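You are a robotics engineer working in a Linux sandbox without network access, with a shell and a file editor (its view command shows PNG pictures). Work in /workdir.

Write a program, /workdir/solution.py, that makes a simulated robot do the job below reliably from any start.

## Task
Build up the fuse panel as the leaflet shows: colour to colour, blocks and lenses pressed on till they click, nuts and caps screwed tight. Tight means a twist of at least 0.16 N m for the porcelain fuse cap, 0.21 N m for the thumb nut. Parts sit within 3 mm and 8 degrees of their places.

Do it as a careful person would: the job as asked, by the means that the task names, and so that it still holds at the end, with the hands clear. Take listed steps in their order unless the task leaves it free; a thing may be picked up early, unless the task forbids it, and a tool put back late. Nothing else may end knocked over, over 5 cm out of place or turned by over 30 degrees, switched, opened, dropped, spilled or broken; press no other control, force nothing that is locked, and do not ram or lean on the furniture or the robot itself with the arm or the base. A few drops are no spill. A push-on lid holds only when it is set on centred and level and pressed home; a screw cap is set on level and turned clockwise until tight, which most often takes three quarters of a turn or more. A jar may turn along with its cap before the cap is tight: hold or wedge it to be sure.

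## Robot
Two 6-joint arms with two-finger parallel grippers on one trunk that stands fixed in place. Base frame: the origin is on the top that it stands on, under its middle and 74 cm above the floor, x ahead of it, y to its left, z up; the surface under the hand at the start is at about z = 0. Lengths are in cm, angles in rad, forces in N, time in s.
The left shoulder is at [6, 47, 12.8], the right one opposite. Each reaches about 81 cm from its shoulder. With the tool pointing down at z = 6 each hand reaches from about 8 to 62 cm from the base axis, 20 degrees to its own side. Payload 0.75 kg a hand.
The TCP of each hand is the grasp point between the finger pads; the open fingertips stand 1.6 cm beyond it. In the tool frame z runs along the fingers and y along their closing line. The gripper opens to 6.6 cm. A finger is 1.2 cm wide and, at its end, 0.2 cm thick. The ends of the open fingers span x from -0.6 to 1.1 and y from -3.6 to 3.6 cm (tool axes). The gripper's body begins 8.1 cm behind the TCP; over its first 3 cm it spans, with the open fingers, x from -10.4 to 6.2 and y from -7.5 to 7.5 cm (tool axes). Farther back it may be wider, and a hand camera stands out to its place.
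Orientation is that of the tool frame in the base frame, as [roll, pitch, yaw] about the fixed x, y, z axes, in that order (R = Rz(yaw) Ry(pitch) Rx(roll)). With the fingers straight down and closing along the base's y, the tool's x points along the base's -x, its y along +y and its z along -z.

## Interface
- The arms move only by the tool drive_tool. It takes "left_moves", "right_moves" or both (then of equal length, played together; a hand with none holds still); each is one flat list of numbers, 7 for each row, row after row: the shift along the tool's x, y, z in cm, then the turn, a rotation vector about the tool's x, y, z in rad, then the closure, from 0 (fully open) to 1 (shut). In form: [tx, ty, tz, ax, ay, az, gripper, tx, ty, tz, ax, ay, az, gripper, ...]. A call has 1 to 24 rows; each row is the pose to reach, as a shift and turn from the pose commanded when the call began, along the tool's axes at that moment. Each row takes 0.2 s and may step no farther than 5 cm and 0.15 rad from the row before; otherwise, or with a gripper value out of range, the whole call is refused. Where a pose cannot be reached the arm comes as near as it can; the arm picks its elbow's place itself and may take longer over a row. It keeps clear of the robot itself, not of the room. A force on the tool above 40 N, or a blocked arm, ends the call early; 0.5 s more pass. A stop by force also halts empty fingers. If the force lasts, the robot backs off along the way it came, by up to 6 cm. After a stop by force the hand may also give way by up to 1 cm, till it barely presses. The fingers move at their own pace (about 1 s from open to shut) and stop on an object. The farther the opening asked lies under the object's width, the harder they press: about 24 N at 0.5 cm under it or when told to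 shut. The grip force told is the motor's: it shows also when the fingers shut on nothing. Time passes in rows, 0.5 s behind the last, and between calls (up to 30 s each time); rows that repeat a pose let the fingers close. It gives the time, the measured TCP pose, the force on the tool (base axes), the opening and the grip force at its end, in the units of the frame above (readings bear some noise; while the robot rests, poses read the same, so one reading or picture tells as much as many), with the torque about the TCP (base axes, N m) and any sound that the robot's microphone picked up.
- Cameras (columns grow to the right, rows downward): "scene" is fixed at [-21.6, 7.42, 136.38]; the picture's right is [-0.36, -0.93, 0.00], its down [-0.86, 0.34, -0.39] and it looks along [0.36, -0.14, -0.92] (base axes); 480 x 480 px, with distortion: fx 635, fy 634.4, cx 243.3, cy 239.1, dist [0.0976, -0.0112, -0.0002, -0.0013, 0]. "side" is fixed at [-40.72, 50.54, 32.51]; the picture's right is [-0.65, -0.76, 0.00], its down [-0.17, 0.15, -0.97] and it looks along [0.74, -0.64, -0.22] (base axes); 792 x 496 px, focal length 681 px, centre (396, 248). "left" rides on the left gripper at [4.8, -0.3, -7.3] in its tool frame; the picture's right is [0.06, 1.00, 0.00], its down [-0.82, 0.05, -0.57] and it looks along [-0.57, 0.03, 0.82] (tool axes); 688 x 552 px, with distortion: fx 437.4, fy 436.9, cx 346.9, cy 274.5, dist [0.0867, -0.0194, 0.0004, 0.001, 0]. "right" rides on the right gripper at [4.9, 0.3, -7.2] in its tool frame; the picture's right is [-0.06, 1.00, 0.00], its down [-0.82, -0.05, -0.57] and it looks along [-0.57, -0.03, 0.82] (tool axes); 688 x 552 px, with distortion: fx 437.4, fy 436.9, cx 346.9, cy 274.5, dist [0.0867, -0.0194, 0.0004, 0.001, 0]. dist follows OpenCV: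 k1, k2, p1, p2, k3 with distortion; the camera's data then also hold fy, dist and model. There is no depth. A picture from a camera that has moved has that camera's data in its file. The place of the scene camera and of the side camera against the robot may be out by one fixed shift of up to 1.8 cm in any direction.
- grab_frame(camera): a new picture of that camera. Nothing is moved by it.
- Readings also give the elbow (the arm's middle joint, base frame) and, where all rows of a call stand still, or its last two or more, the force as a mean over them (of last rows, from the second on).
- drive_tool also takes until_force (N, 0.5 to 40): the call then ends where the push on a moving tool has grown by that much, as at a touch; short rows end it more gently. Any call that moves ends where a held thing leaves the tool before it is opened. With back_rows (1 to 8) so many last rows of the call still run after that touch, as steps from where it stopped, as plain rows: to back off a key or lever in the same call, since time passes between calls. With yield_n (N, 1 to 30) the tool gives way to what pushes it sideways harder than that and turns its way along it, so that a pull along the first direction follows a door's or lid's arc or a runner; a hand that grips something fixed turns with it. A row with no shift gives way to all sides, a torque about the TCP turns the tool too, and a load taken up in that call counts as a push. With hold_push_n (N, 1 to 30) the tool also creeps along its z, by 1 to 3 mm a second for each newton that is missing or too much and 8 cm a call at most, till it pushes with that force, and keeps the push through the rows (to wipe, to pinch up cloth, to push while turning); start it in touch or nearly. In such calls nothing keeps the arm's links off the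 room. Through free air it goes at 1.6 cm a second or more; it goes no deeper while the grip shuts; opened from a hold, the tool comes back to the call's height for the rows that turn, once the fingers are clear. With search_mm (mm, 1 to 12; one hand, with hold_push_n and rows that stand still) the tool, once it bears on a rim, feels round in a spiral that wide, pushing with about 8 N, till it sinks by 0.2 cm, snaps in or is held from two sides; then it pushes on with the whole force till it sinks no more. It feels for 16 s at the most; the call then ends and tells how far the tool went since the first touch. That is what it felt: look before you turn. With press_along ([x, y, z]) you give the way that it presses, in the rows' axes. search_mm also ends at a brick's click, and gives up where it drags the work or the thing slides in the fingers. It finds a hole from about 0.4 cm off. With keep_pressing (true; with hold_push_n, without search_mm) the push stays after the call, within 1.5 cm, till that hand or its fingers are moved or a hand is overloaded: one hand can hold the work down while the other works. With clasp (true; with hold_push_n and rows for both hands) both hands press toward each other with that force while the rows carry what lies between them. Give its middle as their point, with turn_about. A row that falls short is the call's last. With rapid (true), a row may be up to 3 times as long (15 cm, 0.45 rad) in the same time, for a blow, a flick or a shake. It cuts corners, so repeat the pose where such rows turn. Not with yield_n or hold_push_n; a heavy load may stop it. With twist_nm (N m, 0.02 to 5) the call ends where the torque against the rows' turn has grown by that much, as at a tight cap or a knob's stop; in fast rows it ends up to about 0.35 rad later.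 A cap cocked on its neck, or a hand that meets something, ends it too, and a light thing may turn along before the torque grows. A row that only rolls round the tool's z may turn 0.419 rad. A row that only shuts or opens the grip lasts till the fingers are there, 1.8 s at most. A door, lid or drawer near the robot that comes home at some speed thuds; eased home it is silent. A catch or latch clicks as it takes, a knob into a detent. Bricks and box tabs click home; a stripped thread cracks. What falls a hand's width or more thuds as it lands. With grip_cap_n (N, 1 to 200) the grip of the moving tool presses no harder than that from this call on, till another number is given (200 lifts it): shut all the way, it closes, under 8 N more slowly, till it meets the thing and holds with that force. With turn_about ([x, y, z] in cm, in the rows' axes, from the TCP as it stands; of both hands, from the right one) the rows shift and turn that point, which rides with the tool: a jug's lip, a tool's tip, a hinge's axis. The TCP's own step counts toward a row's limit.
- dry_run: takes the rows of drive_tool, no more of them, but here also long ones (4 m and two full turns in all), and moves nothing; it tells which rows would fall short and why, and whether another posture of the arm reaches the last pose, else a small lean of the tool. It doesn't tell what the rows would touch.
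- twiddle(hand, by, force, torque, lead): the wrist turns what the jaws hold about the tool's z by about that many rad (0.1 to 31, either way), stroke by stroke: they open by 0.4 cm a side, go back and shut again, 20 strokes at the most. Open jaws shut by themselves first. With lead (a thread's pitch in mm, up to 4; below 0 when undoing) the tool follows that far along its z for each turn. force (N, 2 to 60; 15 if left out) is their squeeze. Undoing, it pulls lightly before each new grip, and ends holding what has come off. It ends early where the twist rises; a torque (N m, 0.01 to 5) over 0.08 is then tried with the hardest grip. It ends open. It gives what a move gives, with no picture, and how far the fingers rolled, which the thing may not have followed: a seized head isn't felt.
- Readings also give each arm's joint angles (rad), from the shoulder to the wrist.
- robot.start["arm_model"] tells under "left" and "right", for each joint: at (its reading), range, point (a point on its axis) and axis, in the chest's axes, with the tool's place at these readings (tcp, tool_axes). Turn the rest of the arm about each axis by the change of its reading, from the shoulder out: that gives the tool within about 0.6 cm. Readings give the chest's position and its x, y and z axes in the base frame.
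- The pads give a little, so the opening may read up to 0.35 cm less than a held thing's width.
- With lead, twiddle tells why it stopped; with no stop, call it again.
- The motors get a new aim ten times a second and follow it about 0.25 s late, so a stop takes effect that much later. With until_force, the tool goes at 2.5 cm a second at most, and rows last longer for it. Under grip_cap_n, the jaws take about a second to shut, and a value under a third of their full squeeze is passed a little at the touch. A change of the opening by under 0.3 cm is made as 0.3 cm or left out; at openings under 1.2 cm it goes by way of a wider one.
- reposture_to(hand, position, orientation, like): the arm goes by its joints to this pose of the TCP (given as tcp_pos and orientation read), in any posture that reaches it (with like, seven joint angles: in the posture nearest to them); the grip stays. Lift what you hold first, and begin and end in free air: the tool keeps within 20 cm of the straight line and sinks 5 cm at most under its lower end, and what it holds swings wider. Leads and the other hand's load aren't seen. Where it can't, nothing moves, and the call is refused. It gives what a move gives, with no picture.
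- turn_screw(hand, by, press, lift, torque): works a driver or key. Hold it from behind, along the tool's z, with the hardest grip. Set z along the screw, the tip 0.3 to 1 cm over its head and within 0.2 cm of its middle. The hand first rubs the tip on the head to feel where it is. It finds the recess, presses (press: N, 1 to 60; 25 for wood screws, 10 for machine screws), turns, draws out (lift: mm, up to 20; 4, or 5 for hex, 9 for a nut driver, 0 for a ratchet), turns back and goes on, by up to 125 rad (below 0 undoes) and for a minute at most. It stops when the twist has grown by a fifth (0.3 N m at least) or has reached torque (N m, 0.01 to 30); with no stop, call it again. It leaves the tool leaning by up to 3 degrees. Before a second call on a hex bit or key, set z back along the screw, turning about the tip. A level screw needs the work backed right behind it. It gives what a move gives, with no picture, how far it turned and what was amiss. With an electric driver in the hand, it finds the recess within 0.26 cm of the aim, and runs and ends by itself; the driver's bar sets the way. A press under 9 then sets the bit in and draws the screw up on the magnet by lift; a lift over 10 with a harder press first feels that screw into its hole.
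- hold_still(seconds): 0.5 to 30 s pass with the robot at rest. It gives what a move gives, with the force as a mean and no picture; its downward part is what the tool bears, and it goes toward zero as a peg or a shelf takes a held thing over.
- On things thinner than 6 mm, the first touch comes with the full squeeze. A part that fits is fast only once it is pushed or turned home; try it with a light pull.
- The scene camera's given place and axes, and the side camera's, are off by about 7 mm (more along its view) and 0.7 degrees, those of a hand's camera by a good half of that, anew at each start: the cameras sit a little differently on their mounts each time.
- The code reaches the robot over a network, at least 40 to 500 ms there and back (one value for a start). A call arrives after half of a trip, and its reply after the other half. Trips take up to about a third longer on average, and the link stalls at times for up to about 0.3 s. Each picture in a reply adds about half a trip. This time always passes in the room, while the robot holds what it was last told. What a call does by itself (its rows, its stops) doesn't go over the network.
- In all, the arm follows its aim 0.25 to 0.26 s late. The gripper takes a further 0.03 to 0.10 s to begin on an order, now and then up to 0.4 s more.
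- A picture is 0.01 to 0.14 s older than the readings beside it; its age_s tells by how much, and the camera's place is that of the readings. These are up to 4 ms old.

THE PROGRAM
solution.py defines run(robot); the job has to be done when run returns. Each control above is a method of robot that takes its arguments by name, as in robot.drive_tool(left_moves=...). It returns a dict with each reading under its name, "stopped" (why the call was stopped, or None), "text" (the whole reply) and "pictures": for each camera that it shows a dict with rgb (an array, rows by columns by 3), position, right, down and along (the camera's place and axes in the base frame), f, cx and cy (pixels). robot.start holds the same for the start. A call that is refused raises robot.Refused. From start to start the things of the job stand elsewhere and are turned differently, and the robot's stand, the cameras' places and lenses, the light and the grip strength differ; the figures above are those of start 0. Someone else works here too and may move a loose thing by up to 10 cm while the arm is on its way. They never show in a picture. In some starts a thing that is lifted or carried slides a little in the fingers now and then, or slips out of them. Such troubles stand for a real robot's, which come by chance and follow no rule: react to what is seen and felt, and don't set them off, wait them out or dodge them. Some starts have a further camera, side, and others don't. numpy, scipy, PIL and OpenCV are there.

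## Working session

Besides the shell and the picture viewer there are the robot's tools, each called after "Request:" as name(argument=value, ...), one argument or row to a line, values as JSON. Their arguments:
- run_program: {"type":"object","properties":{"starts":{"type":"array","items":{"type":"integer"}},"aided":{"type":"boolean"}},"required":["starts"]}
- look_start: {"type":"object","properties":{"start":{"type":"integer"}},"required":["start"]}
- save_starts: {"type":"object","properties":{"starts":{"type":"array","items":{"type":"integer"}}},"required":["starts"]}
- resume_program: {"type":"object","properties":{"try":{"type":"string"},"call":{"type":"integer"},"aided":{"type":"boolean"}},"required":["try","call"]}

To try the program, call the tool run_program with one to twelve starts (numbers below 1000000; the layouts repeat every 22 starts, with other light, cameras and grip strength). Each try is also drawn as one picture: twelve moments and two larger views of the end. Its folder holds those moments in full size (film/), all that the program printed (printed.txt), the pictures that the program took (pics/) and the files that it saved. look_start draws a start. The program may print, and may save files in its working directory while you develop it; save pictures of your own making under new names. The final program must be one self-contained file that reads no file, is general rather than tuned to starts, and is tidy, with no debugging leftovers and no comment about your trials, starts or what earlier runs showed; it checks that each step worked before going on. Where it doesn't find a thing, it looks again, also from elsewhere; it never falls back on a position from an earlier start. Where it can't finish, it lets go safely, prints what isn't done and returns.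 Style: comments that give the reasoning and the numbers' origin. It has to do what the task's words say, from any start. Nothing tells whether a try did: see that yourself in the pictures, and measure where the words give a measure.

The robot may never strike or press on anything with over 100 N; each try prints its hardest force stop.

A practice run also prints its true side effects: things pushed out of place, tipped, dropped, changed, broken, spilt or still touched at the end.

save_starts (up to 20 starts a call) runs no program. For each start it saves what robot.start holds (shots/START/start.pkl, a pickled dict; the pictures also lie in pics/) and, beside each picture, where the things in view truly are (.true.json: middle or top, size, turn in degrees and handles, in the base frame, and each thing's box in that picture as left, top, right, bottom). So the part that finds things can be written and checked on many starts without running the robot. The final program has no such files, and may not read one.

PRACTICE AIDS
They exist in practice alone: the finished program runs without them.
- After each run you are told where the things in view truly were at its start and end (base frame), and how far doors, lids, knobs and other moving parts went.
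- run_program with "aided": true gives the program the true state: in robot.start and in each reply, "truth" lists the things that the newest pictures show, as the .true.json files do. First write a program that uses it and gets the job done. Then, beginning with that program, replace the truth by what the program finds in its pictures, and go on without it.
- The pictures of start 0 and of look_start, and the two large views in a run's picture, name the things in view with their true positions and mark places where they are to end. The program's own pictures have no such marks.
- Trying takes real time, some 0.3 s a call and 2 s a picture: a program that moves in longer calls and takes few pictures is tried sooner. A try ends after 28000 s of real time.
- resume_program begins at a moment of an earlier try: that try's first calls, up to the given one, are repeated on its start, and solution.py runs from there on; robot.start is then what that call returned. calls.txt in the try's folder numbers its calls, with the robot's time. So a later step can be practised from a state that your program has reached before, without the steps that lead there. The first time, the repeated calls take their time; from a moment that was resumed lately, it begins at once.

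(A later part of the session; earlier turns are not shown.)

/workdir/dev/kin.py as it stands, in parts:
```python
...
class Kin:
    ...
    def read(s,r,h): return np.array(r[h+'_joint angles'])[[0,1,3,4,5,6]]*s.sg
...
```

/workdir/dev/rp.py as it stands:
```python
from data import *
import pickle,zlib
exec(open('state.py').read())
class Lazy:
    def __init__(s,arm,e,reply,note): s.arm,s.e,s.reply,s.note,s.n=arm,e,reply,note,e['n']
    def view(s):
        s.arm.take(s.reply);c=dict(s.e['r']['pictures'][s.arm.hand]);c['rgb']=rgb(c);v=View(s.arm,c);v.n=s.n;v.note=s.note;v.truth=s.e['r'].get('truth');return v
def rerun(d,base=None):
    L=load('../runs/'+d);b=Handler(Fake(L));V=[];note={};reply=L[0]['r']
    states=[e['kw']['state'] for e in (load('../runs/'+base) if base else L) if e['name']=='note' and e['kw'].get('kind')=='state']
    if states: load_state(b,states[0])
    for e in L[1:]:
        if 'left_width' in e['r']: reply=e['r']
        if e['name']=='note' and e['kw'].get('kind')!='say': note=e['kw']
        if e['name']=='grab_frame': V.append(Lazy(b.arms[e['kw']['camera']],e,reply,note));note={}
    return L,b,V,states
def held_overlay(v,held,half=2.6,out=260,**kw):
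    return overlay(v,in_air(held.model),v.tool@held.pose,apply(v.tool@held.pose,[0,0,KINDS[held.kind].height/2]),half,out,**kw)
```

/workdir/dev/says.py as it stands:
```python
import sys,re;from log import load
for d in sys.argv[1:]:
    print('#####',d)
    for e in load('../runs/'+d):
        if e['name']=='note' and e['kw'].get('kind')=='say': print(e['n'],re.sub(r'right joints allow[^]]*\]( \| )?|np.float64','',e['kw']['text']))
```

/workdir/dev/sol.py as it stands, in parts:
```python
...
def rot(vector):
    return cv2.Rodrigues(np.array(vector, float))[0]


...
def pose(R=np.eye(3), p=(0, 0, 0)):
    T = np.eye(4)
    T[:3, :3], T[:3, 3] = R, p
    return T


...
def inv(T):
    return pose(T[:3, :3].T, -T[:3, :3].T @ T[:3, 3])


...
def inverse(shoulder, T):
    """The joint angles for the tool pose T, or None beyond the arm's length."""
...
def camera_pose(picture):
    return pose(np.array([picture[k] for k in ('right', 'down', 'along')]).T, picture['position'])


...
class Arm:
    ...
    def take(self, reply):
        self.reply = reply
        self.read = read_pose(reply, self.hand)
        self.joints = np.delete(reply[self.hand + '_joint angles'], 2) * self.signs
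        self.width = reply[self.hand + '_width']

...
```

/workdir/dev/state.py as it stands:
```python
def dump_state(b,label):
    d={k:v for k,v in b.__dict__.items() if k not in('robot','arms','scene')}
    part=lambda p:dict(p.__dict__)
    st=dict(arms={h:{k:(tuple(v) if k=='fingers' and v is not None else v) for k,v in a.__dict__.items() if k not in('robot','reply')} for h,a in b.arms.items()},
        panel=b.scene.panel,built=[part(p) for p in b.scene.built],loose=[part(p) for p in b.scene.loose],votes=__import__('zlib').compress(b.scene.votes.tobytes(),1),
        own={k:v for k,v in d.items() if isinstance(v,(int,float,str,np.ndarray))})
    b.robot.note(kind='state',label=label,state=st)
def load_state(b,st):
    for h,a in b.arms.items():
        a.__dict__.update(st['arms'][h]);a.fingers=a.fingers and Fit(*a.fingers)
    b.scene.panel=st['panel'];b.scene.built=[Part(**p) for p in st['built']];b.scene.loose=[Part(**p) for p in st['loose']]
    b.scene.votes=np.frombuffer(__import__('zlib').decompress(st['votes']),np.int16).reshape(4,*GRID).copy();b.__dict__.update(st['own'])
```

View /workdir/start0/pics/000_scene.png

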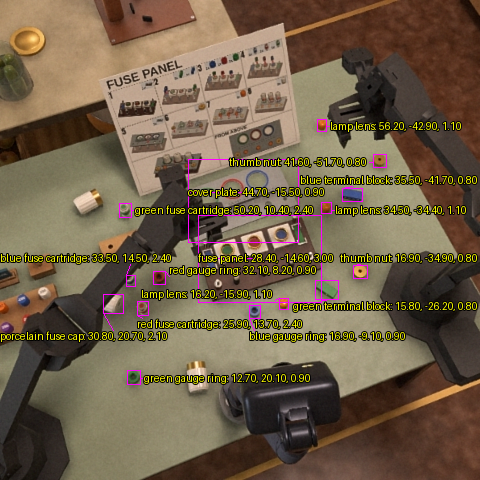

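```bash
cd /workdir/dev; python3 says.py 006_start0 | cut -c1-260 | head -150
```

```text
##### 006_start0
93 survey [(12, (0.88), array([-0.74, -0.33, -0.14,  1.86, -2.37,  3.5 ])), (12, (0.87), array([ 0.95,  0.05,  0.01, -1.36, -0.5 ,  3.08]))] [ 29.25 -14.51   0.01] [('grey cover', (0.9)), ('orange lens', (0.88)), ('orange lens', (0.85)), ('brass nut', (0.97)),
93 == block blue 90.5
123 hover blue block held [0.42 0.02 2.56] 0.58 -> [ 0.01 -0.   -0.02  0.28 -0.14  0.12] 0.54 panel [ 0.16 -0.1   0.07  0.04 -0.07 -0.06] 0.81 158
124  above xyz [-10.9    2.77   2.43] tilt 0.2 F [0.0, 1.5, 2.3] w 1.4 
129  settled xyz [-10.73   2.63   2.3 ] tilt 0.8 F [4.2, 6.3, -1.5] w 1.4 
131  entered xyz [-10.89   2.5    2.02] tilt 0.3 F [0.1, 0.2, 1.9] w 1.4 
132  push10 xyz [-10.85   2.62   1.61] tilt 0.4 F [-1.3, -0.8, 10.1] w 1.4 
133  push20 xyz [-10.84   2.63   1.49] tilt 0.7 F [-3.2, -5.7, 20.5] w 1.4 heard: snap
134  push30 xyz [-10.86   2.63   1.48] tilt 1.0 F [-7.4, -10.6, 31.2] w 1.4 
135  open xyz [-11.28   2.73   0.66] tilt 1.7 F [-2.7, -2.4, 17.8] w 2.42 
137  truth blue terminal block [-10.8    2.55   2.6 ] 0 [1.5, 3.6] panel [28.4, -14.6, 3.0] -94.0
137 == block green 247.2
162 Traceback (most recent call last):
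  File "solution.py", line 1796, in run
    say(b,'==',kind,c,b.arms['right'].reply['clock']);held=b.fetch(kind,c);insert(b,held,np.array(xy),entry,seat)
                                                           ~~~~~~~^^^^^^^^
  File "solution.py", line 1676, in fetch
    raise Trouble(f'the {colour} {kind} could not be picked up')
<run_path>.Trouble: the green block could not be picked up

162 == ring green 272.9
191 hover green ring held [0.3  0.02 2.86] 0.49 -> [ 0.01  0.   -0.02 -0.09  0.41 -0.02] 0.50 panel [ 0.16 -0.08  0.03 -0.21 -0.12  0.03] 0.79 220
192  above xyz [-6.48  2.77  4.42] tilt 0.5 F [1.2, 1.2, 1.6] w 2.34 
193  settled xyz [-6.48  2.99  4.37] tilt 0.4 F [-0.7, -0.9, 2.0] w 2.34 
195  entered xyz [-6.52  2.96  3.66] tilt 0.1 F [-0.7, -0.6, 0.9] w 2.34 
196  down xyz [-6.53  3.05  2.97] tilt 0.2 F [0.4, -0.5, 5.7] w 2.34 
197  open xyz [-6.36  3.27  2.94] tilt 0.1 F [-2.0, -3.9, 5.0] w 3.33 
199  truth green gauge ring [-6.62  2.95  4.  ] 0 [3.1, 4.9] panel [28.4, -14.6, 3.0] -94.0
199 == ring red 326.6
230 hover red ring held [0.27 0.02 2.4 ] 0.61 -> [ 0.01  0.   -0.01  0.04  0.12  0.02] 0.55 panel [ 0.08 -0.04  0.01 -0.06 -0.12 -0.06] 0.81 270
231  above xyz [-0.05  2.84  4.49] tilt 0.6 F [1.0, 1.0, 1.9] w 2.38 
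236  settled xyz [-0.13  3.06  4.3 ] tilt 0.7 F [0.8, 1.3, 1.6] w 2.38 
238  entered xyz [0.09 2.98 3.52] tilt 0.1 F [0.3, 0.3, 1.8] w 2.38 
239  down xyz [0.12 2.95 3.4 ] tilt 0.1 F [-2.6, -4.5, 11.4] w 2.38 
240  open xyz [-0.09  2.56  3.39] tilt 0.2 F [-3.9, -4.7, 14.9] w 3.33 
242  truth red gauge ring [-0.1  2.9  4. ] 0 [3.1, 4.9] panel [28.4, -14.6, 3.0] -94.0
242 == ring blue 383.2
253 hover blue ring held [0.44 0.01 2.84] 0.49 -> [ 0.01  0.   -0.01 -0.02  0.13 -0.07] 0.51 panel [-0.   -0.03 -0.   -0.12 -0.12 -0.03] 0.84 285
254  above xyz [6.54 3.01 4.54] tilt 0.1 F [1.0, 0.4, 2.0] w 2.34 
254  settled xyz [6.54 3.01 4.54] tilt 0.1 F [1.0, 0.4, 2.0] w 2.34 
256  entered xyz [6.55 3.02 3.56] tilt 0.1 F [1.7, 1.8, 1.5] w 2.34 
257  down xyz [6.57 3.06 2.97] tilt 0.3 F [0.1, 0.1, 7.6] w 2.34 
258  open xyz [6.77 3.35 2.95] tilt 0.6 F [2.9, -0.7, 6.0] w 3.36 
260  truth blue gauge ring [6.4  3.05 4.  ] 0 [3.1, 4.9] panel [28.4, -14.6, 3.0] -94.0
260 == cartridge green 402.9
289 hover green cartridge held [ 0.45 -0.07  4.49] 0.64 -> [ 0.01 -0.03 -0.07  0.34 -0.19  0.02] 0.61 panel [ 0.15 -0.08  0.06 -0.31 -0.17  0.03] 0.79 249
290  above xyz [-6.77  3.01  4.72] tilt 0.1 F [-4.5, -8.0, 2.0] w 1.96 
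295  settled xyz [-6.42  2.96  4.31] tilt 0.2 F [-0.1, -0.6, 3.2] w 1.96 
297  entered xyz [-6.43  2.92  3.99] tilt 0.2 F [1.7, 1.1, 10.4] w 1.96 
298  down xyz [-6.78  3.24  3.36] tilt 1.3 F [-1.7, -3.9, 26.9] w 1.96 
299  open xyz [-6.31  2.92  1.4 ] tilt 0.7 F [-0.5, -2.2, 11.0] w 2.97 
301  truth green fuse cartridge [-6.62  2.95  5.9 ] 0 [3.5, 8.3] panel [28.4, -14.6, 3.0] -94.0
301 == cartridge red 458.6
326 hover red cartridge held [ 0.39 -0.    4.47] 0.66 -> [ 0.01  0.01 -0.04 -0.1  -0.   -0.07] 0.64 panel [ 0.12 -0.05  0.   -0.07 -0.29 -0.04] 0.81 281
327  above xyz [-0.12  2.75  4.62] tilt 0.2 F [1.6, -0.1, 2.9] w 1.96 
332  settled xyz [0.09 3.   4.5 ] tilt 0.6 F [-0.8, -1.5, 4.1] w 1.96 
334  entered xyz [0.02 3.07 4.14] tilt 0.2 F [-1.3, -0.2, 14.0] w 1.96 
335  down xyz [-0.76  3.51  3.44] tilt 2.6 F [-2.5, -1.6, 27.2] w 1.96 
336  open xyz [-0.05  3.02  1.33] tilt 0.2 F [-0.1, 1.9, 7.8] w 2.97 
338  truth red fuse cartridge [-0.32  3.09  6.1 ] 11 [3.5, 8.8] panel [28.4, -14.6, 3.0] -94.0
338 == cartridge blue 510.4
363 hover blue cartridge held [0.5  0.02 4.57] 0.63 -> [ 0.01  0.02 -0.03 -0.25 -0.07 -0.03] 0.66 panel [ 0.02 -0.05 -0.01 -0.18 -0.2  -0.01] 0.83 246
364  above xyz [6.43 2.97 4.48] tilt 0.1 F [1.1, -0.5, 4.0] w 1.96 
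369  settled xyz [6.48 2.96 4.46] tilt 0.4 F [0.9, 0.7, 7.0] w 1.96 
371  entered xyz [6.39 3.03 4.12] tilt 0.5 F [-2.3, -0.6, 15.1] w 1.96 
372  down xyz [6.1  3.33 2.94] tilt 1.8 F [-4.6, -3.3, 27.1] w 1.99 
373  open xyz [6.67 2.91 1.23] tilt 0.5 F [0.6, 1.5, 8.8] w 2.97 
375  truth blue fuse cartridge [6.4  3.05 5.9 ] 1 [3.5, 8.4] panel [28.4, -14.6, 3.0] -94.0
375 == cover grey 561.8
386 hover grey cover held [ 0.42 -1.17  2.08] 0.81 -> [-0.   -0.    0.   -0.15  0.03  0.02] 0.79 panel [0. 0. 0. 0. 0. 0.] 0.00 0
387  above xyz [-0.17  0.04  7.65] tilt 0.6 F [0.3, 1.0, 0.1] w 0.88 
392  settled xyz [-0.1  -0.07  7.34] tilt 0.6 F [0.2, 0.6, -3.6] w 0.88 
394  entered xyz [-0.1   0.04  6.62] tilt 0.2 F [0.3, 0.5, 1.2] w 0.88 
395  down xyz [-0.48  0.5   5.57] tilt 2.1 F [0.3, -3.2, 25.3] w 1.05 
396  open xyz [-0.46  0.86  5.58] tilt 2.5 F [1.2, -2.4, 25.3] w 1.75 
398  truth cover plate [-0.52  0.26  6.1 ] 11 [4.0, 8.2] panel [28.4, -14.6, 3.0] -94.0
398 == nut brass 587.0
409 hover brass nut held [-0.38  0.03  2.34] 0.43 -> [ 0.07  0.01 -0.07  0.05  5.   -0.14] 0.41 panel [-0.05  0.19  0.3   0.01 -0.27  0.56] 0.26 270
410  above xyz [-10.77  -4.32   6.51] tilt 0.0 F [1.0, 6.1, 2.8] w 2.73 
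415  settled xyz [-10.7   -4.09   6.44] tilt 1.0 F [-1.1, -2.8, 0.8] w 2.73 
417  entered xyz [-10.9   -4.     6.18] tilt 1.0 F [0.8, -1.2, 8.6] w 2.73 
418  down xyz [-11.02  -3.89   5.92] tilt 1.2 F [-0.4, -5.0, 19.3] w 2.69 
419  push4 xyz [-10.89  -4.03   5.93] tilt 0.5 F [0.4, -4.7, 4.9] w 2.69 
421  twiddle xyz [-10.85  -4.26   7.04] tilt 3.2 F [-0.8, -1.9, 0.4] w 6.54 fingers rolled: 0.75 | strokes: 4
423  twiddle xyz [-9.73 -4.06  6.84] tilt 2.6 F [1.0, 1.2, -0.3] w 6.61 fingers rolled: 2.723 | strokes: 4
425  twiddle xyz [-9.16 -3.62  6.07] tilt 3.8 F [0.6, 0.3, 3.0] w 3.81 fingers rolled: 3.142 | strokes: 2 | stopped: the grip shut on nothing
427  open xyz [-9.14 -3.59  6.06] tilt 3.7 F [0.6, 0.6, 0.5] w 3.88 
427 say(b,'==',kind,c,b.arms['right'].reply['clock']);held=b.fetch(kind,c);insert(b,held,np.array(xy),entry,seat)
                                                                           ~~~~~~^^^^^^^^^^^^^^^^^^^^^^^^^^^^^^^^
  File "solution.py", line 1779, in insert
    a.slide(shift(z=4.5)@a.tool,.4)
    ~~~~~~~^^^^^^^^^^^^^^^^^^^^^^^^
  File "solution.py", line 763, in slide
    raise Trouble(f'the {self.hand} arm cannot reach that far')
<run_path>.Trouble: the right arm cannot reach that far

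427 == nut brass 807.8
439 hover brass nut held [-0.25  0.    1.95] 0.02 -> [ 0.32 -0.01  0.01 -0.   -1.88  0.04] 0.19 panel [ 0.01 -0.19 -0.13 -0.02  0.1   0.09] 0.32 160
440  above xyz [10.85 -4.08  6.47] tilt 0.3 F [2.0, 3.3, -0.2] w 0.0 
441  settled xyz [10.84 -4.2   6.43] tilt 0.4 F [1.8, 2.3, -1.0] w 0.0 
443  entered xyz [10.75 -3.83  6.19] tilt 0.5 F [-1.0, -2.2, 18.5] w 0.0 
444  down xyz [10.61 -3.69  6.2 ] tilt 1.8 F [0.4, -0.3, 3.8] w 0.0 stops so far: 1, the hardest at 49 N | stopped in row 3 (right hand): the force on the tool passed its limit at 49 N (the readings are from after the stop); the commanded pose is now the measu
445  push4 xyz [10.59 -3.67  6.2 ] tilt 1.9 F [-0.8, -2.8, 6.6] w 0.0 stops so far: 1, the hardest at 49 N
447  twiddle xyz [10.59 -3.67  6.2 ] tilt 1.9 F [-0.1, -1.1, 2.3] w 0.0 stops so far: 1, the hardest at 49 N | fingers rolled: 0.0 | strokes: 0 | stopped: the jaws are shut, and hold nothing
449  open xyz [10.63 -3.47  6.29] tilt 2.0 F [0.2, -1.9, 3.4] w 3.74 stops so far: 1, the hardest at 49 N
451 == lens orange 841.4
461 hover orange lens held [0.36 0.03 1.98] 0.77 -> [ 0.02  0.01 -0.05  0.01 -0.54  0.02] 0.73 panel [-0.17 -0.23  0.04  0.04 -0.02 -0.01] 0.20 286
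462  above xyz [-6.41 -4.15  6.43] tilt 0.1 F [-2.8, -4.8, 11.5] w 1.89 stops so far: 1, the hardest at 49 N
467  settled xyz [-6.69 -4.02  6.37] tilt 0.8 F [-1.8, -9.0, 30.7] w 1.89 stops so far: 1, the hardest at 49 N
469  entered xyz [-6.69 -3.96  6.26] tilt 0.9 F [0.0, 0.1, 4.2] w 1.85 stops so far: 2, the hardest at 49 N | stopped in row 4 (right hand): the force on the tool passed its limit at 44 N (the readings are from after the stop); the commanded pose is now the me
470  down xyz [-7.02 -3.83  6.24] tilt 2.4 F [-1.8, -3.5, 23.6] w 1.85 stops so far: 2, the hardest at 49 N
471  push10 xyz [-7.02 -3.81  6.27] tilt 2.3 F [0.4, -2.0, 12.7] w 1.85 stops so far: 2, the hardest at 49 N
472  push20 xyz [-7.04 -3.82  6.24] tilt 2.6 F [-0.9, -2.2, 21.2] w 1.85 stops so far: 2, the hardest at 49 N
473  push30 xyz [-7.18 -3.78  6.24] tilt 3.2 F [-2.8, -5.3, 31.1] w 1.89 stops so far: 2, the hardest at 49 N
474  open xyz [-7.68 -3.73  6.3 ] tilt 4.4 F [-1.6, -1.9, 23.6] w 2.9 stops so far: 2, the hardest at 49 N
476  truth lamp lens [-6.63 -4.07  7.5 ] 10 [6.2, 8.8] panel [28.4, -14.6, 3.0] -94.0
476 == lens orange 874.3
485 hover orange lens held [0.35 0.02 1.98] 0.68 -> [-0.    0.01  0.01  0.34  0.77 -0.02] 0.64 panel [ 0.15  0.22  0.05 -0.05 -0.03  0.25] 0.17 188
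486  above xyz [-0.08 -4.    6.33] tilt 0.3 F [-0.5, -1.8, 12.6] w 1.99 stops so far: 2, the hardest at 49 N
491  settled xyz [-0.07 -3.97  6.15] tilt 0.5 F [4.0, -4.0, 22.6] w 1.99 stops so far: 2, the hardest at 49 N
493  entered xyz [-0.12 -3.99  6.17] tilt 0.4 F [-0.3, -1.3, 2.8] w 1.99 stops so far: 3, the hardest at 49 N | stopped in row 3 (right hand): the force on the tool passed its limit at 42 N (the readings are from after the stop); the commanded pose is now the 
494  down xyz [-0.63 -3.74  6.15] tilt 2.8 F [-3.1, -5.1, 30.9] w 1.99 stops so far: 3, the hardest at 49 N
495  push10 xyz [-0.49 -3.8   6.13] tilt 2.3 F [0.4, 0.3, 13.5] w 1.99 stops so far: 3, the hardest at 49 N
496  push20 xyz [-0.51 -3.8   6.12] tilt 2.4 F [-1.6, -2.8, 22.3] w 1.99 stops so far: 3, the hardest at 49 N
497  push30 xyz [-0.8  -3.68  6.13] tilt 3.4 F [-2.6, -4.6, 30.1] w 1.99 stops so far: 3, the hardest at 49 N
498  open xyz [-0.77 -3.47  6.16] tilt 3.6 F [-1.2, -6.0, 25.5] w 2.76 stops so far: 3, the hardest at 49 N
500  truth lamp lens [-0.11 -4.12  7.5 ] 11 [6.2, 8.8] panel [28.4, -14.6, 3.0] -94.0
500 == lens orange 906.5
513 hover orange lens held [0.53 0.03 1.69] 0.80 -> [-0.    0.    0.05 -0.12  2.08  0.01] 0.63 panel [-0.21 -0.03 -0.1   0.05  0.02  0.18] 0.08 295
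514  above xyz [ 6.48 -3.97  6.52] tilt 1.5 F [-0.1, 0.6, 11.2] w 1.85 stops so far: 3, the hardest at 49 N
519  settled xyz [ 6.37 -3.98  6.4 ] tilt 0.8 F [0.8, -0.4, 3.9] w 1.85 stops so far: 4, the hardest at 49 N | stopped in row 1 (right hand): the force on the tool passed its limit at 40 N (the readings are from after the stop); the commanded pose is now the m
521  entered xyz [ 6.25 -3.88  6.35] tilt 1.5 F [-4.6, -5.3, 21.2] w 1.85 stops so far: 4, the hardest at 49 N
522  down xyz [ 5.77 -3.64  6.39] tilt 2.8 F [-0.3, 0.4, 2.5] w 1.85 stops so far: 5, the hardest at 49 N | stopped in row 4 (right hand): the force on the tool passed its limit at 48 N (the readings are from after the stop); the commanded pose is now the meas
523  push10 xyz [ 5.51 -3.52  5.98] tilt 3.4 F [-1.3, 0.0, 10.6] w 1.85 stops so far: 5, the hardest at 49 N
524  push20 xyz [ 5.38 -3.45  6.  ] tilt 3.9 F [-4.4, -4.9, 21.5] w 1.85 stops so far: 5, the hardest at 49 N
525  push30 xyz [ 5.31 -3.38  6.  ] tilt 4.2 F [-6.7, -6.7, 33.9] w 1.85 stops so far: 5, the hardest at 49 N
526  open xyz [ 5.16 -3.5   6.01] tilt 4.4 F [-7.0, -7.9, 31.3] w 2.42 stops so far: 5, the hardest at 49 N
528  truth lamp lens [ 5.53 -3.12  7.1 ] 2 [6.0, 8.2] panel [28.4, -14.5, 3.0] -94.0
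528 == cap white 955.9
556 hover white cap held [0.14 0.   5.14] 0.66 -> [ 0.    0.   -0.01  0.01  0.02 -0.21] 0.68 panel [-0.36 -0.09 -0.01  0.03 -0.   -0.63] 0.08 154
557  above xyz [-6.51  2.93  7.74] tilt 0.3 F [0.6, -0.7, 8.0] w 4.09 stops so far: 5, the hardest at 49 N
562  settled xyz [-6.53  3.08  7.59] tilt 0.4 F [5.3, 4.3, 12.3] w 4.09 stops so far: 5, the hardest at 49 N
564  entered xyz [-6.62  3.2   7.49] tilt 1.0 F [5.4, 2.7, 20.9] w 4.09 stops so far: 5, the hardest at 49 N
565  down xyz [-6.51  2.95  5.03] tilt 0.9 F [0.1, -3.3, 33.4] w 3.99 stops so far: 5, the hardest at 49 N
566  push4 xyz [-5.97  2.54  4.95] tilt 2.2 F [-1.1, -3.4, 6.7] w 3.99 stops so far: 5, the hardest at 49 N
568  twiddle xyz [-5.16  3.19  4.21] tilt 6.2 F [1.1, -3.4, 2.4] w 6.54 stops so far: 5, the hardest at 49 N | fingers rolled: 3.683 | strokes: 6
570  twiddle xyz [-5.06  3.05  4.16] tilt 7.1 F [-0.1, -2.5, 0.9] w 6.58 stops so far: 5, the hardest at 49 N | fingers rolled: 0.017 | strokes: 2
572  twiddle xyz [-4.78  3.15  4.08] tilt 7.0 F [1.0, 1.1, 2.1] w 6.61 stops so far: 5, the hardest at 49 N | fingers rolled: 0.035 | strokes: 3
574  open xyz [-4.79  3.13  4.09] tilt 7.0 F [0.3, -0.6, 0.5] w 5.0 stops so far: 5, the hardest at 49 N
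```

```bash
cd /workdir/dev; python3 says.py 006_start12 | sed 's/stops so far[^|]*//' | cut -c1-230 | awk '/== cover/{p=1} p' | head -120
```

```text
363 == cover grey 629.6
374 hover grey cover held [ 0.23 -1.27  2.16] 0.84 -> [ 0.   -0.01  0.   -0.08 -0.01 -0.03] 0.81 panel [0. 0. 0. 0. 0. 0.] 0.00 0
375  above xyz [ 0.01 -0.07  7.29] tilt 0.2 F [-0.7, 0.7, -0.4] w 0.83 
378  settled xyz [0.05 0.01 7.19] tilt 0.1 F [0.2, 1.0, -0.3] w 0.83 
380  entered xyz [-0.02  0.17  6.6 ] tilt 0.1 F [0.5, -1.1, 0.7] w 0.83 
381  down xyz [-0.05  0.1   4.02] tilt 0.5 F [-3.4, -0.2, 12.0] w 0.83 
382  open xyz [0.03 0.17 3.99] tilt 0.6 F [2.2, -0.3, 0.6] w 1.73 
384  truth cover plate [-0.02 -0.2   4.9 ] 0 [4.0, 5.7] panel [22.2, -27.2, 3.0] 6.0
384 == nut brass 659.2
395 hover brass nut held [-0.45 -0.09  2.27] 0.43 -> [-0.07 -0.    0.08  0.17 -0.94  0.03] 0.38 panel [-0.07 -0.12  0.15  0.18 -0.12 -0.17] 0.45 263
396  above xyz [-10.87  -4.19   6.46] tilt 0.2 F [-0.9, 0.8, 1.3] w 2.69 
398  settled xyz [-10.8   -4.19   6.34] tilt 0.2 F [-0.1, 1.8, 0.7] w 2.69 
400  entered xyz [-10.77  -4.16   5.66] tilt 0.1 F [-1.6, -1.5, 13.3] w 2.69 
401  down xyz [-10.65  -4.07   4.71] tilt 0.4 F [-0.3, 0.5, 6.7] w 2.69 
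402  push4 xyz [-10.65  -4.07   4.71] tilt 0.4 F [-0.9, -0.8, 9.2] w 2.69 
404  twiddle xyz [-11.06  -4.66   4.54] tilt 11.3 F [2.1, 2.8, 0.1] w 6.59 fingers rolled: 8.727 | strokes: 4
406  twiddle xyz [-10.92  -4.44   4.31] tilt 9.9 F [1.4, 2.0, -0.7] w 4.22 fingers rolled: 9.006 | strokes: 4
408  twiddle xyz [-11.19  -4.83   4.21] tilt 8.6 F [-5.6, -10.8, 16.0] w 6.34 fingers rolled: 9.006 | strokes: 6
410  open xyz [-10.92  -4.39   4.03] tilt 7.7 F [-0.4, -1.0, 1.1] w 3.87 
412  truth thumb nut [-10.8   -4.19   5.4 ] 0 [4.7, 6.2] panel [22.1, -27.1, 3.0] 6.0
412 == nut brass 870.7
439 hover brass nut held [-0.61 -0.09  2.09] 0.43 -> [-0.05 -0.01  0.05  0.18 -1.64 -0.05] 0.31 panel [-0.08  0.13  0.13  0.08 -0.01 -0.46] 0.48 241
440  above xyz [10.72 -4.21  6.44] tilt 0.1 F [0.3, 0.2, 0.7] w 2.72 
445  settled xyz [10.93 -4.11  6.18] tilt 0.3 F [2.3, 2.3, -2.5] w 2.72 
447  entered xyz [10.9  -4.07  5.62] tilt 0.4 F [0.3, -0.6, 3.0] w 2.72 
448  down xyz [11.07 -4.16  5.4 ] tilt 0.6 F [-0.5, -1.7, 11.1] w 2.69 
449  push4 xyz [10.89 -4.23  5.3 ] tilt 0.3 F [-0.7, -2.7, 9.2] w 2.69 
451  twiddle xyz [10.68 -4.44  5.85] tilt 9.1 F [0.5, 0.6, 1.1] w 6.59 fingers rolled: 4.416 | strokes: 5
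453  twiddle xyz [10.52 -4.45  5.9 ] tilt 9.1 F [-0.9, -0.8, 0.0] w 0.0 fingers rolled: 0.0 | strokes: 0 | stopped: the grip shut on nothing
455  open xyz [10.52 -4.45  5.9 ] tilt 9.1 F [-0.6, -1.1, 1.0] w 3.81 
455 say(b,'==',kind,c,b.arms['right'].reply['clock']);held=b.fetch(kind,c);insert(b,held,np.array(xy),entry,seat)
                                                                           ~~~~~~^^^^^^^^^^^^^^^^^^^^^^^^^^^^^^^^
  File "solution.py", line 1779, in insert
    a.slide(shift(z=4.5)@a.tool,.4)
    ~~~~~~~^^^^^^^^^^^^^^^^^^^^^^^^
  File "solution.py", line 763, in slide
    raise Trouble(f'the {self.hand} arm cannot reach that far')
<run_path>.Trouble: the right arm cannot reach that far

455 == lens orange 998.2
465 hover orange lens held [ 0.37 -0.09  2.04] 0.68 -> [ 0.02 -0.01 -0.05  0.23 -0.43 -0.03] 0.66 panel [-0.13  0.15  0.07  0.57 -0.31 -0.12] 0.30 340
466  above xyz [-6.54 -4.12  5.87] tilt 0.3 F [-0.3, 0.3, 1.6] w 1.98 
471  settled xyz [-6.63 -4.08  6.15] tilt 0.4 F [-1.6, 0.1, -1.6] w 1.98 
473  entered xyz [-6.65 -4.12  5.2 ] tilt 0.7 F [-1.2, 4.4, 3.1] w 1.98 
474  down xyz [-6.64 -3.98  4.48] tilt 0.3 F [-6.7, -4.9, 25.9] w 1.98 heard: snap
475  push10 xyz [-6.65 -3.98  4.48] tilt 0.3 F [0.0, 3.8, 5.2] w 1.95 
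476  push20 xyz [-6.64 -3.97  4.33] tilt 0.3 F [-3.9, -1.4, 22.1] w 1.95 
477  push30 xyz [-6.54 -3.87  3.98] tilt 0.6 F [-7.6, -5.1, 31.2] w 1.86 
478  open xyz [-6.55 -3.93  4.  ] tilt 0.5 F [0.7, -1.8, 0.4] w 2.94 
480  truth lamp lens [-6.48 -4.25  5.5 ] 0 [4.5, 6.6] panel [22.1, -27.1, 3.0] 6.0
480 == lens orange 1040.0
491 hover orange lens held [ 0.44 -0.08  2.15] 0.71 -> [ 0.02 -0.   -0.04  0.42  0.62  0.01] 0.66 panel [-0.18  0.15  0.1   0.06 -0.08 -0.62] 0.59 223
492  above xyz [ 0.03 -4.2   5.9 ] tilt 0.5 F [3.9, 2.0, -0.8] w 1.98 
497  settled xyz [ 0.04 -4.16  5.9 ] tilt 0.7 F [2.3, 2.7, 0.0] w 1.98 
499  entered xyz [ 0.04 -4.15  5.17] tilt 0.1 F [1.1, -0.6, 2.1] w 1.98 
500  down xyz [ 0.08 -4.22  4.4 ] tilt 0.3 F [-5.1, -4.4, 21.8] w 1.98 heard: snap
501  push10 xyz [ 0.08 -4.22  4.4 ] tilt 0.4 F [-2.0, -1.6, 9.2] w 1.98 
502  push20 xyz [ 0.11 -4.18  4.32] tilt 0.6 F [-4.4, -5.8, 21.4] w 1.98 
503  push30 xyz [ 0.27 -4.    3.67] tilt 1.0 F [-7.1, -8.1, 33.9] w 1.86 
504  open xyz [ 0.43 -4.05  3.72] tilt 1.5 F [1.8, 0.3, 1.3] w 2.94 
506  truth lamp lens [-0.04 -4.22  5.5 ] 0 [4.5, 6.6] panel [22.1, -27.1, 3.0] 6.0
506 == lens orange 1078.1
520 hover orange lens held [ 0.32 -0.09  2.21] 0.72 -> [ 0.04 -0.01 -0.14 -0.05 -1.5  -0.03] 0.69 panel [-0.22  0.12  0.14  0.2   0.31 -0.48] 0.64 279
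521  above xyz [ 6.54 -4.28  5.71] tilt 0.2 F [1.2, -0.6, 1.9] w 1.98 
526  settled xyz [ 6.6  -4.22  6.06] tilt 0.2 F [1.5, 0.4, -2.1] w 1.98 
528  entered xyz [ 6.64 -4.19  4.94] tilt 0.1 F [2.2, 0.3, 3.3] w 1.98 
529  down xyz [ 6.64 -4.15  4.51] tilt 0.5 F [1.6, -1.0, 17.8] w 1.98 heard: snap
530  push10 xyz [ 6.64 -4.15  4.51] tilt 0.5 F [3.8, -0.3, 11.3] w 1.98 
531  push20 xyz [ 6.66 -4.15  4.47] tilt 0.7 F [0.8, -2.6, 20.7] w 1.98 
532  push30 xyz [ 6.66 -4.1   3.74] tilt 1.0 F [-7.3, -6.3, 36.9] w 1.86 
533  open xyz [ 6.79 -4.08  3.79] tilt 1.2 F [0.1, -0.1, 0.5] w 2.94 
535  truth lamp lens [ 6.49 -4.3   5.5 ] 0 [4.5, 6.6] panel [22.1, -27.1, 3.0] 6.0
535 == cap white 1130.7
562 hover white cap held [-0.07 -0.1   4.96] 0.63 -> [ 0.01 -0.01 -0.    0.13  0.07  0.17] 0.65 panel [-0.27  0.18  0.07  0.39  0.01 -0.49] 0.71 191
563  above xyz [-6.5   2.87  7.41] tilt 0.1 F [-0.6, -0.2, 1.5] w 4.1 
566  settled xyz [-6.5   2.97  7.29] tilt 0.2 F [-0.8, 0.1, 0.0] w 4.1 
568  entered xyz [-6.49  2.91  6.58] tilt 0.1 F [0.3, -0.3, 2.6] w 4.1 
569  down xyz [-6.42  2.88  3.99] tilt 0.2 F [0.0, -3.5, 18.7] w 4.1 
570  push4 xyz [-6.41  2.89  3.99] tilt 0.3 F [2.4, -0.6, 8.6] w 4.1 
572  twiddle xyz [-6.27  2.93  3.58] tilt 0.5 F [1.1, -0.3, -0.4] w 6.21 fingers rolled: 9.006 | strokes: 5
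574  twiddle xyz [-6.37  3.07  3.09] tilt 0.2 F [-0.6, 1.0, -0.5] w 6.34 fingers rolled: 9.006 | strokes: 5
576  twiddle xyz [-6.31  3.01  3.05] tilt 0.3 F [0.9, 0.6, -0.5] w 6.59 fingers rolled: 0.75 | strokes: 2 | stopped: the twist at the wrist rose to the torque asked for
578  open xyz [-6.29  3.05  3.04] tilt 0.2 F [0.3, 0.9, 0.4] w 4.99 
580 == cap white 1304.1
640 hover white cap held [ 0.18 -0.06  5.14] 0.62 -> [ 0.   -0.02  0.    0.2   0.08  0.17] 0.62 panel [-0.27  0.13  0.07  0.4   0.   -0.23] 0.62 212
641  above xyz [-0.08  3.23  7.56] tilt 0.2 F [1.3, -1.0, 1.6] w 4.06 
643  settled xyz [-0.03  3.01  7.45] tilt 0.3 F [1.7, 4.4, -0.2] w 4.06 
645  entered xyz [-0.01  2.93  6.47] tilt 0.4 F [-0.7, 0.7, 1.6] w 4.06 
646  down xyz [0.15 3.02 3.92] tilt 0.3 F [-2.0, -3.5, 19.7] w 3.97 
647  push4 xyz [0.16 3.02 3.92] tilt 0.2 F [-0.2, -1.3, 8.0] w 3.97 
649  twiddle xyz [0.3  3.29 3.03] tilt 1.4 F [-0.1, 0.2, 0.9] w 6.59 fingers rolled: 5.306 | strokes: 4
651  twiddle xyz [0.49 3.4  1.64] tilt 1.3 F [3.5, 0.0, 0.2] w 6.5 fingers rolled: 1.798 | strokes: 3
653  twiddle xyz [-0.05  3.29  1.14] tilt 2.9 F [0.3, 0.3, 0.3] w 6.59 fingers rolled: 5.637 | strokes: 4
655  open xyz [-0.05  3.26  1.12] tilt 2.9 F [-0.5, 0.6, 1.1] w 4.99 
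655 say(b,'==',kind,c,b.arms['right'].reply['clock']);held=b.fetch(kind,c);insert(b,held,np.array(xy),entry,seat)
                                                                           ~~~~~~^^^^^^^^^^^^^^^^^^^^^^^^^^^^^^^^
  File "solution.py", line 1779, in insert
    a.slide(shift(z=4.5)@a.tool,.4)
    ~~~~~~~^^^^^^^^^^^^^^^^^^^^^^^^
  File "solution.py", line 763, in slide
    raise Trouble(f'the {self.hand} arm cannot reach that far')
<run_path>.Trouble: the right arm cannot reach that far

655 == cap white 1618.7
659 Traceback (most recent call last):
  File "solution.py", line 1796, in run
    say(b,'==',kind,c,b.arms['right'].reply['clock']);held=b.fetch(kind,c);insert(b,held,np.array(xy),entry,seat)
                                                           ~~~~~~~^^^^^^^^
  File "solution.py", line 1670, in fetch
    raise Trouble(f'no {colour} {kind} to be had')
<run_path>.Trouble: no white cap to be had
```

```bash
cd /workdir/dev; cat c1.py | head -40; ls ../runs/006_start12 ../runs/006_start12/film; tail -30 ../runs/006_start12/printed.txt; head -c 1500 ../runs/006_start12/calls.txt
```

```text
from sol import *; from log import load,rgb; from mont import mont
import time
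np.set_printoptions(precision=2,suppress=True,linewidth=190)
class Fake:
    def __init__(s,L):
        s.start=L[0]['r']
def replay(d):
    L=load(d);R=Fake(L);A={h:Arm(R,h) for h in('left','right')};V=[];note={}
    for e in L[1:]:
        if 'left_width' in e['r']:
            for a in A.values(): a.take(e['r'])
        if e['name']=='note': note=e['kw']
        if e['name']=='grab_frame' and e['kw']['camera'] in A:
            h=e['kw']['camera'];c=dict(e['r']['pictures'][h]);c['rgb']=rgb(c);v=View(A[h],c);v.n=e['n'];v.note=note;v.truth=e['r'].get('truth');V.append(v)
    return L,A,V
def tpose(t): return pose(rot_z(np.radians(t['yaw'])),[*t['centre'][:2],0])
if __name__=='__main__':
  for st in range(4):
    L,A,V=replay(f'../runs/004_start{st}');a=A['right'];V=[v for v in V if v.arm is a][:46]
    TP=tpose([t for t in L[0]['r']['truth'] if t['name']=='fuse panel'][0]);m=bare_panel();t0=time.time()
    S=[]
    for v in V:
        f=fit(v,m,TP,[3,3,3,.1,.1,.1],start=scan(v,m,TP))
        if f.quality>.6 and f.count>120: S.append((v,v.camera,f))
    t1=time.time()
    P=a.calibrate(V[:4],S[:10],TP,[2,2,.02,.001,.001,.1]);t2=time.time()
    print(st,len(S),'t',t1-t0,t2-t1,'off',np.degrees(a.offset),'flex',a.flex*1000,'mount',a.mount[:3,3],'panel',difference(P,TP),'sc',a.scatter.std())
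    E=[]
    for v,c,f in S[10:]:
        v.refresh();g=fit(v,m,P,[3,3,3,.1,.1,.1]);E.append(np.r_[10*(g.pose@inv(P)@v.tool-v.tool)[:3,3],np.degrees(difference(g.pose,P)[3:])])
    print('   test',np.mean(E,0),np.std(E,0))
../runs/006_start12:
calls.txt
film
film.png
log.pkl
pics
printed.txt
solution.py

../runs/006_start12/film:
00_0s.png
01_42s.png
02_96s.png
03_141s.png
04_223s.png
05_317s.png
06_489s.png
07_672s.png
08_913s.png
09_1105s.png
10_1371s.png
11_1630s.png
block blue Trouble('the blue block could not be picked up')
nut brass Trouble('the right arm cannot reach that far')
cap white Trouble('the right arm cannot reach that far')
cap white Trouble('no white cap to be had')
1 1.8 s drive_tool
2 4.2 s drive_tool
3 4.5 s grab_frame
4 9.6 s drive_tool
5 9.9 s grab_frame
6 15.0 s drive_tool
7 17.7 s drive_tool
8 18.0 s grab_frame
9 22.3 s drive_tool
10 22.6 s grab_frame
11 26.2 s drive_tool
12 26.6 s grab_frame
13 29.3 s drive_tool
14 29.6 s grab_frame
15 34.7 s drive_tool
16 36.3 s drive_tool
17 36.6 s grab_frame
18 41.5 s drive_tool
19 41.9 s grab_frame
20 44.7 s drive_tool
21 45.0 s grab_frame
22 48.7 s drive_tool
23 49.1 s grab_frame
24 55.1 s drive_tool
25 55.5 s grab_frame
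26 58.0 s drive_tool
27 58.4 s grab_frame
28 61.2 s drive_tool
29 61.5 s grab_frame
30 64.3 s drive_tool
31 64.6 s grab_frame
32 67.2 s drive_tool
33 67.5 s grab_frame
34 70.5 s drive_tool
35 70.9 s grab_frame
36 73.8 s drive_tool
37 74.1 s grab_frame
38 77.5 s drive_tool
39 77.8 s grab_frame
40 80.5 s drive_tool
41 80.8 s grab_frame
42 83.3 s drive_tool
43 83.6 s grab_frame
44 86.4 s drive_tool
45 86.8 s grab_frame
46 89.3 s drive_tool
47 89.6 s grab_frame
48 95.7 s drive_tool
49 97.5 s drive_tool
50 100.1 s drive_tool
51 100.6 s grab_frame
52 103.8 s drive_tool
53 104.2 s grab_frame
54 107.1 s drive_tool
55 107.4 s grab_frame
56 110.3 s drive_tool
57 110.6 s grab_frame
58 114.1 s drive_tool
59 114.4 s grab_frame
60 118.7 s drive_tool
61 119.1 s grab_frame
62 122.1 s drive_tool
63 122.5 s grab_frame
64 125.7 s drive_tool
65 126.0 s grab_frame
66 128.9 s drive_tool
67 129.2 s grab_frame
68 133.9 s drive_tool
69 134.2 s grab_frame
70 138.5 s drive_tool
71 138.8 s grab_frame
7
```

```bash
cd /workdir/dev; cat > f1.py <<'E'
from rp import *
import sys
d=sys.argv[1];lo,hi=int(sys.argv[2]),int(sys.argv[3])
L,b,V,st=rerun(d);a=b.arms['right'];prev=None
for e in L[1:]:
    if e['name']=='note':
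        if lo<=e['n']<=hi and e['kw'].get('kind')=='say': print('   #',e['kw']['text'][:60])
        continue
    r=e['r']
    if 'right_width' in r:
        q0,T0=a.joints.copy(),a.read.copy();a.take(r)
        if lo<=e['n']<=hi:
            kw=dict(e['kw']);m=kw.pop('right_moves',None);kw.pop('left_moves',None)
            cmd=''
            if m is not None:
                m=np.reshape(m,(-1,7));Tc=T0@pose(rot(m[-1,3:6]),m[-1,:3]);cmd='rows %d dq %s'%(len(m),(inverse(a.shoulder,Tc)-inverse(a.shoulder,T0))*1000)
            print(e['n'],e['name'],'%.1f'%r['clock'],cmd,'got',(a.joints-q0)*1000,'dp',a.read[:3,3]-T0[:3,3],'F',r['right_force'],'w',a.width,kw)
    elif e['name']=='grab_frame' and e['kw']['camera']=='right' and lo<=e['n']<=hi:
        T=camera_pose(r['pictures']['right'])@inv(a.given_mount);print(e['n'],'frame dp',T[:3,3]-a.read[:3,3],list(r.keys())[:8] if e['n']==lo else '')
E
python3 f1.py 006_start12 364 400 | cut -c1-250
```

```text
364 drive_tool 632.7 rows 8 dq [-107.81  629.91 -734.07    3.39  165.5  -812.25] got [-103.  620. -745.    5.  178. -806.] dp [15.29  8.93 -4.38] F [-5.4, -3.2, -0.3] w 2.62 {}
365 frame dp [-0.09 -0.11 -0.04] 
366 drive_tool 634.8 rows 3 dq [ 12.22  27.03  68.77  -4.34 -89.22  -0.1 ] got [  0.  31.  49.   0. -89.  -2.] dp [ 0.04  0.04 -2.92] F [-0.6, 0.4, 1.7] w 2.62 {}
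367 drive_tool 636.1 rows 2 dq [  0.69  16.61  16.49  -2.31 -26.73  13.96] got [  0.  13.  23.  -9. -28.   6.] dp [-0.11 -0.25 -1.22] F [-0.1, 0.1, 1.4] w 2.62 {}
368 drive_tool 637.1 rows 1 dq [  0.61  -0.45 -18.     4.47   4.42 -14.02] got [  2.   1.  -4.   7.   5. -14.] dp [-0.08  0.12  0.04] F [-3.7, -3.7, 0.5] w 2.62 {}
369 drive_tool 638.2 rows 1 dq [ 0.   -0.   -0.   -5.24 -6.3  14.69] got [ 0.  0. -5. -7. -9. 12.] dp [0.32 0.09 0.1 ] F [-1.5, -1.3, 0.8] w 2.62 {}
370 drive_tool 639.7 rows 1 dq [0. 0. 0. 0. 0. 0.] got [ 0.  2. -2.  0.  7.  2.] dp [-0.12 -0.04  0.  ] F [-3.5, -2.0, 1.0] w 0.83 {}
371 drive_tool 641.1 rows 3 dq [-12.08 -60.07 -47.45   6.61  92.68 -16.69] got [ -4. -33. -38.   7.  86.  -9.] dp [-0.1  -0.17  2.67] F [1.2, 0.5, -5.1] w 0.83 {}
372 frame dp [-0.11 -0.13  0.03] 
373 drive_tool 646.5 rows 20 dq [  165.43  -867.65   955.91   -11.42   -95.79 -1524.52] got [  157.  -885.   955.   -20.  -110. -1512.] dp [-21.35 -13.73   6.25] F [3.6, 2.8, -1.4] w 0.83 {}
374 frame dp [ 0.04 -0.27 -0.02] 
   # hover grey cover held [ 0.23 -1.27  2.16] 0.84 -> [ 0.   -0.
375 drive_tool 648.6 rows 3 dq [-12.43  56.6   18.93   9.   -39.01  -5.57] got [ -1.  42.  19.   8. -40. -12.] dp [-0.03  0.08 -1.57] F [-0.7, 0.7, -0.4] w 0.83 {}
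   #  above xyz [ 0.01 -0.07  7.29] tilt 0.2 F [-0.7, 0.7, -0.4] 
376 drive_tool 649.7 rows 1 dq [ 0.   -0.   -0.    2.91 -1.68 13.68] got [0. 0. 2. 0. 0. 5.] dp [-0.02  0.   -0.03] F [-0.6, 0.1, 0.1] w 0.83 {}
377 drive_tool 650.8 rows 1 dq [ 0.   -0.   -0.    2.09 -2.31  0.13] got [0. 0. 0. 4. 0. 4.] dp [-0.05  0.01 -0.01] F [0.1, -0.2, 0.3] w 0.83 {}
378 drive_tool 651.8 rows 1 dq [  0.    -0.    -0.    -0.56  -3.37 -15.43] got [ 0.  0.  1.  0. -9. -2.] dp [ 0.09  0.06 -0.06] F [0.2, 1.0, -0.3] w 0.83 {}
   #  settled xyz [0.05 0.01 7.19] tilt 0.1 F [0.2, 1.0, -0.3] w 
379 frame dp [ 0.03 -0.24 -0.02] 
380 drive_tool 653.6 rows 2 dq [ 10.96  13.86  17.96   0.03 -29.96  -1.95] got [  5.  14.  11.   0. -23.  -5.] dp [-0.07  0.15 -0.6 ] F [0.5, -1.1, 0.7] w 0.83 {}
   #  entered xyz [-0.02  0.17  6.6 ] tilt 0.1 F [0.5, -1.1, 0.7]
381 drive_tool 655.5 rows 5 dq [ -11.18   58.71   58.02   -4.93 -114.32   15.29] got [  -4.   51.   56.    1. -110.    2.] dp [-0.02 -0.09 -2.6 ] F [-3.4, -0.2, 12.0] w 0.83 {}
   #  down xyz [-0.05  0.1   4.02] tilt 0.5 F [-3.4, -0.2, 12.0] 
382 drive_tool 657.5 rows 1 dq [0. 0. 0. 0. 0. 0.] got [ 2. -2.  0. -1. -5.  1.] dp [ 0.07  0.07 -0.03] F [2.2, -0.3, 0.6] w 1.73 {}
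   #  open xyz [0.03 0.17 3.99] tilt 0.6 F [2.2, -0.3, 0.6] w 1.7
383 drive_tool 659.2 rows 4 dq [  -0.36 -103.29 -109.97    5.05  183.38  -15.26] got [-12. -86. -93.   0. 182. -21.] dp [ 0.2  -0.2   4.49] F [-0.1, 0.6, -2.3] w 1.73 {}
384 frame dp [ 0.07 -0.24  0.01] 
   #  truth cover plate [-0.02 -0.2   4.9 ] 0 [4.0, 5.7] panel [2
   # == nut brass 659.2
385 drive_tool 664.9 rows 20 dq [-536.91  -13.48  169.41   -4.36 -134.3  1842.92] got [-527.  -15.  159.   14. -135. 1833.] dp [  4.56 -11.36  -3.83] F [1.8, 0.9, 0.9] w 4.74 {}
386 drive_tool 666.9 rows 6 dq [-138.75   -2.71   41.2     1.61  -34.61  490.91] got [-138.  -11.   40.    3.  -28.  487.] dp [-0.01 -3.05 -0.8 ] F [2.0, 1.1, 1.5] w 4.74 {}
387 frame dp [-0.03  0.    0.02] 
388 drive_tool 669.1 rows 3 dq [  -0.23   92.05   47.86   -9.22 -125.8     7.32] got [ -10.   86.   52.    0. -129.    2.] dp [-0.02 -0.25 -2.99] F [0.4, 0.2, 1.8] w 4.74 {}
389 drive_tool 670.5 rows 2 dq [ 11.02  35.98  16.47  -9.32 -55.31   5.05] got [  3.  38.  11. -16. -49.   8.] dp [ 0.17 -0.13 -1.04] F [1.0, -1.4, 1.6] w 4.74 {}
390 drive_tool 671.5 rows 1 dq [ -0.     0.     0.    14.42   7.57 -26.58] got [  5.   4.   0.  14.  -2. -14.] dp [-0.12  0.3  -0.07] F [2.3, -0.4, 0.5] w 4.74 {}
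391 drive_tool 673.0 rows 1 dq [0. 0. 0. 0. 0. 0.] got [ 0.  0.  2.  2.  4. -8.] dp [-0.1  -0.01 -0.03] F [0.6, 0.3, 5.9] w 2.69 {}
392 drive_tool 674.4 rows 3 dq [   8.02 -124.01  -70.79  -14.31  153.87   35.04] got [   4. -114.  -58.   -9.  154.   29.] dp [0.18 0.02 3.7 ] F [0.6, -1.5, -3.1] w 2.69 {}
393 frame dp [-0.02 -0.01  0.02] 
394 drive_tool 678.1 rows 11 dq [ 986.33 -207.03   26.83   39.08  309.06  321.13] got [ 988. -215.   26.   11.  307.  334.] dp [-15.37  10.14   3.47] F [0.8, -0.1, 0.5] w 2.69 {}
395 frame dp [-0.13 -0.1  -0.03] 
   # hover brass nut held [-0.45 -0.09  2.27] 0.43 -> [-0.07 -0. 
396 drive_tool 679.9 rows 2 dq [-14.56   7.58   7.32  13.02 -26.02 -32.62] got [ -2.   9.   5.  16. -23. -25.] dp [-0.13  0.31 -0.29] F [-0.9, 0.8, 1.3] w 2.69 {}
   #  above xyz [-10.87  -4.19   6.46] tilt 0.2 F [-0.9, 0.8, 1.3
397 drive_tool 681.0 rows 1 dq [ 0.   -0.   -0.   -6.13 -1.23 17.25] got [-4.  2.  2. -2. -7.  4.] dp [ 0.08  0.05 -0.09] F [-0.9, 1.3, 1.9] w 2.69 {}
398 drive_tool 682.0 rows 1 dq [ 0.    0.    0.   -0.4   2.52  2.  ] got [0. 0. 2. 0. 0. 0.] dp [-0.01 -0.04 -0.03] F [-0.1, 1.8, 0.7] w 2.69 {}
   #  settled xyz [-10.8   -4.19   6.34] tilt 0.2 F [-0.1, 1.8, 0
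399 frame dp [-0.11 -0.1  -0.02] 
400 drive_tool 683.9 rows 3 dq [  8.71  17.89  22.86  -0.88 -40.95   2.84] got [  0.  14.  16.   0. -31.   3.] dp [ 0.02  0.03 -0.69] F [-1.6, -1.5, 13.3] w 2.69 {}
   #  entered xyz [-10.77  -4.16   5.66] tilt 0.1 F [-1.6, -1.5, 
```

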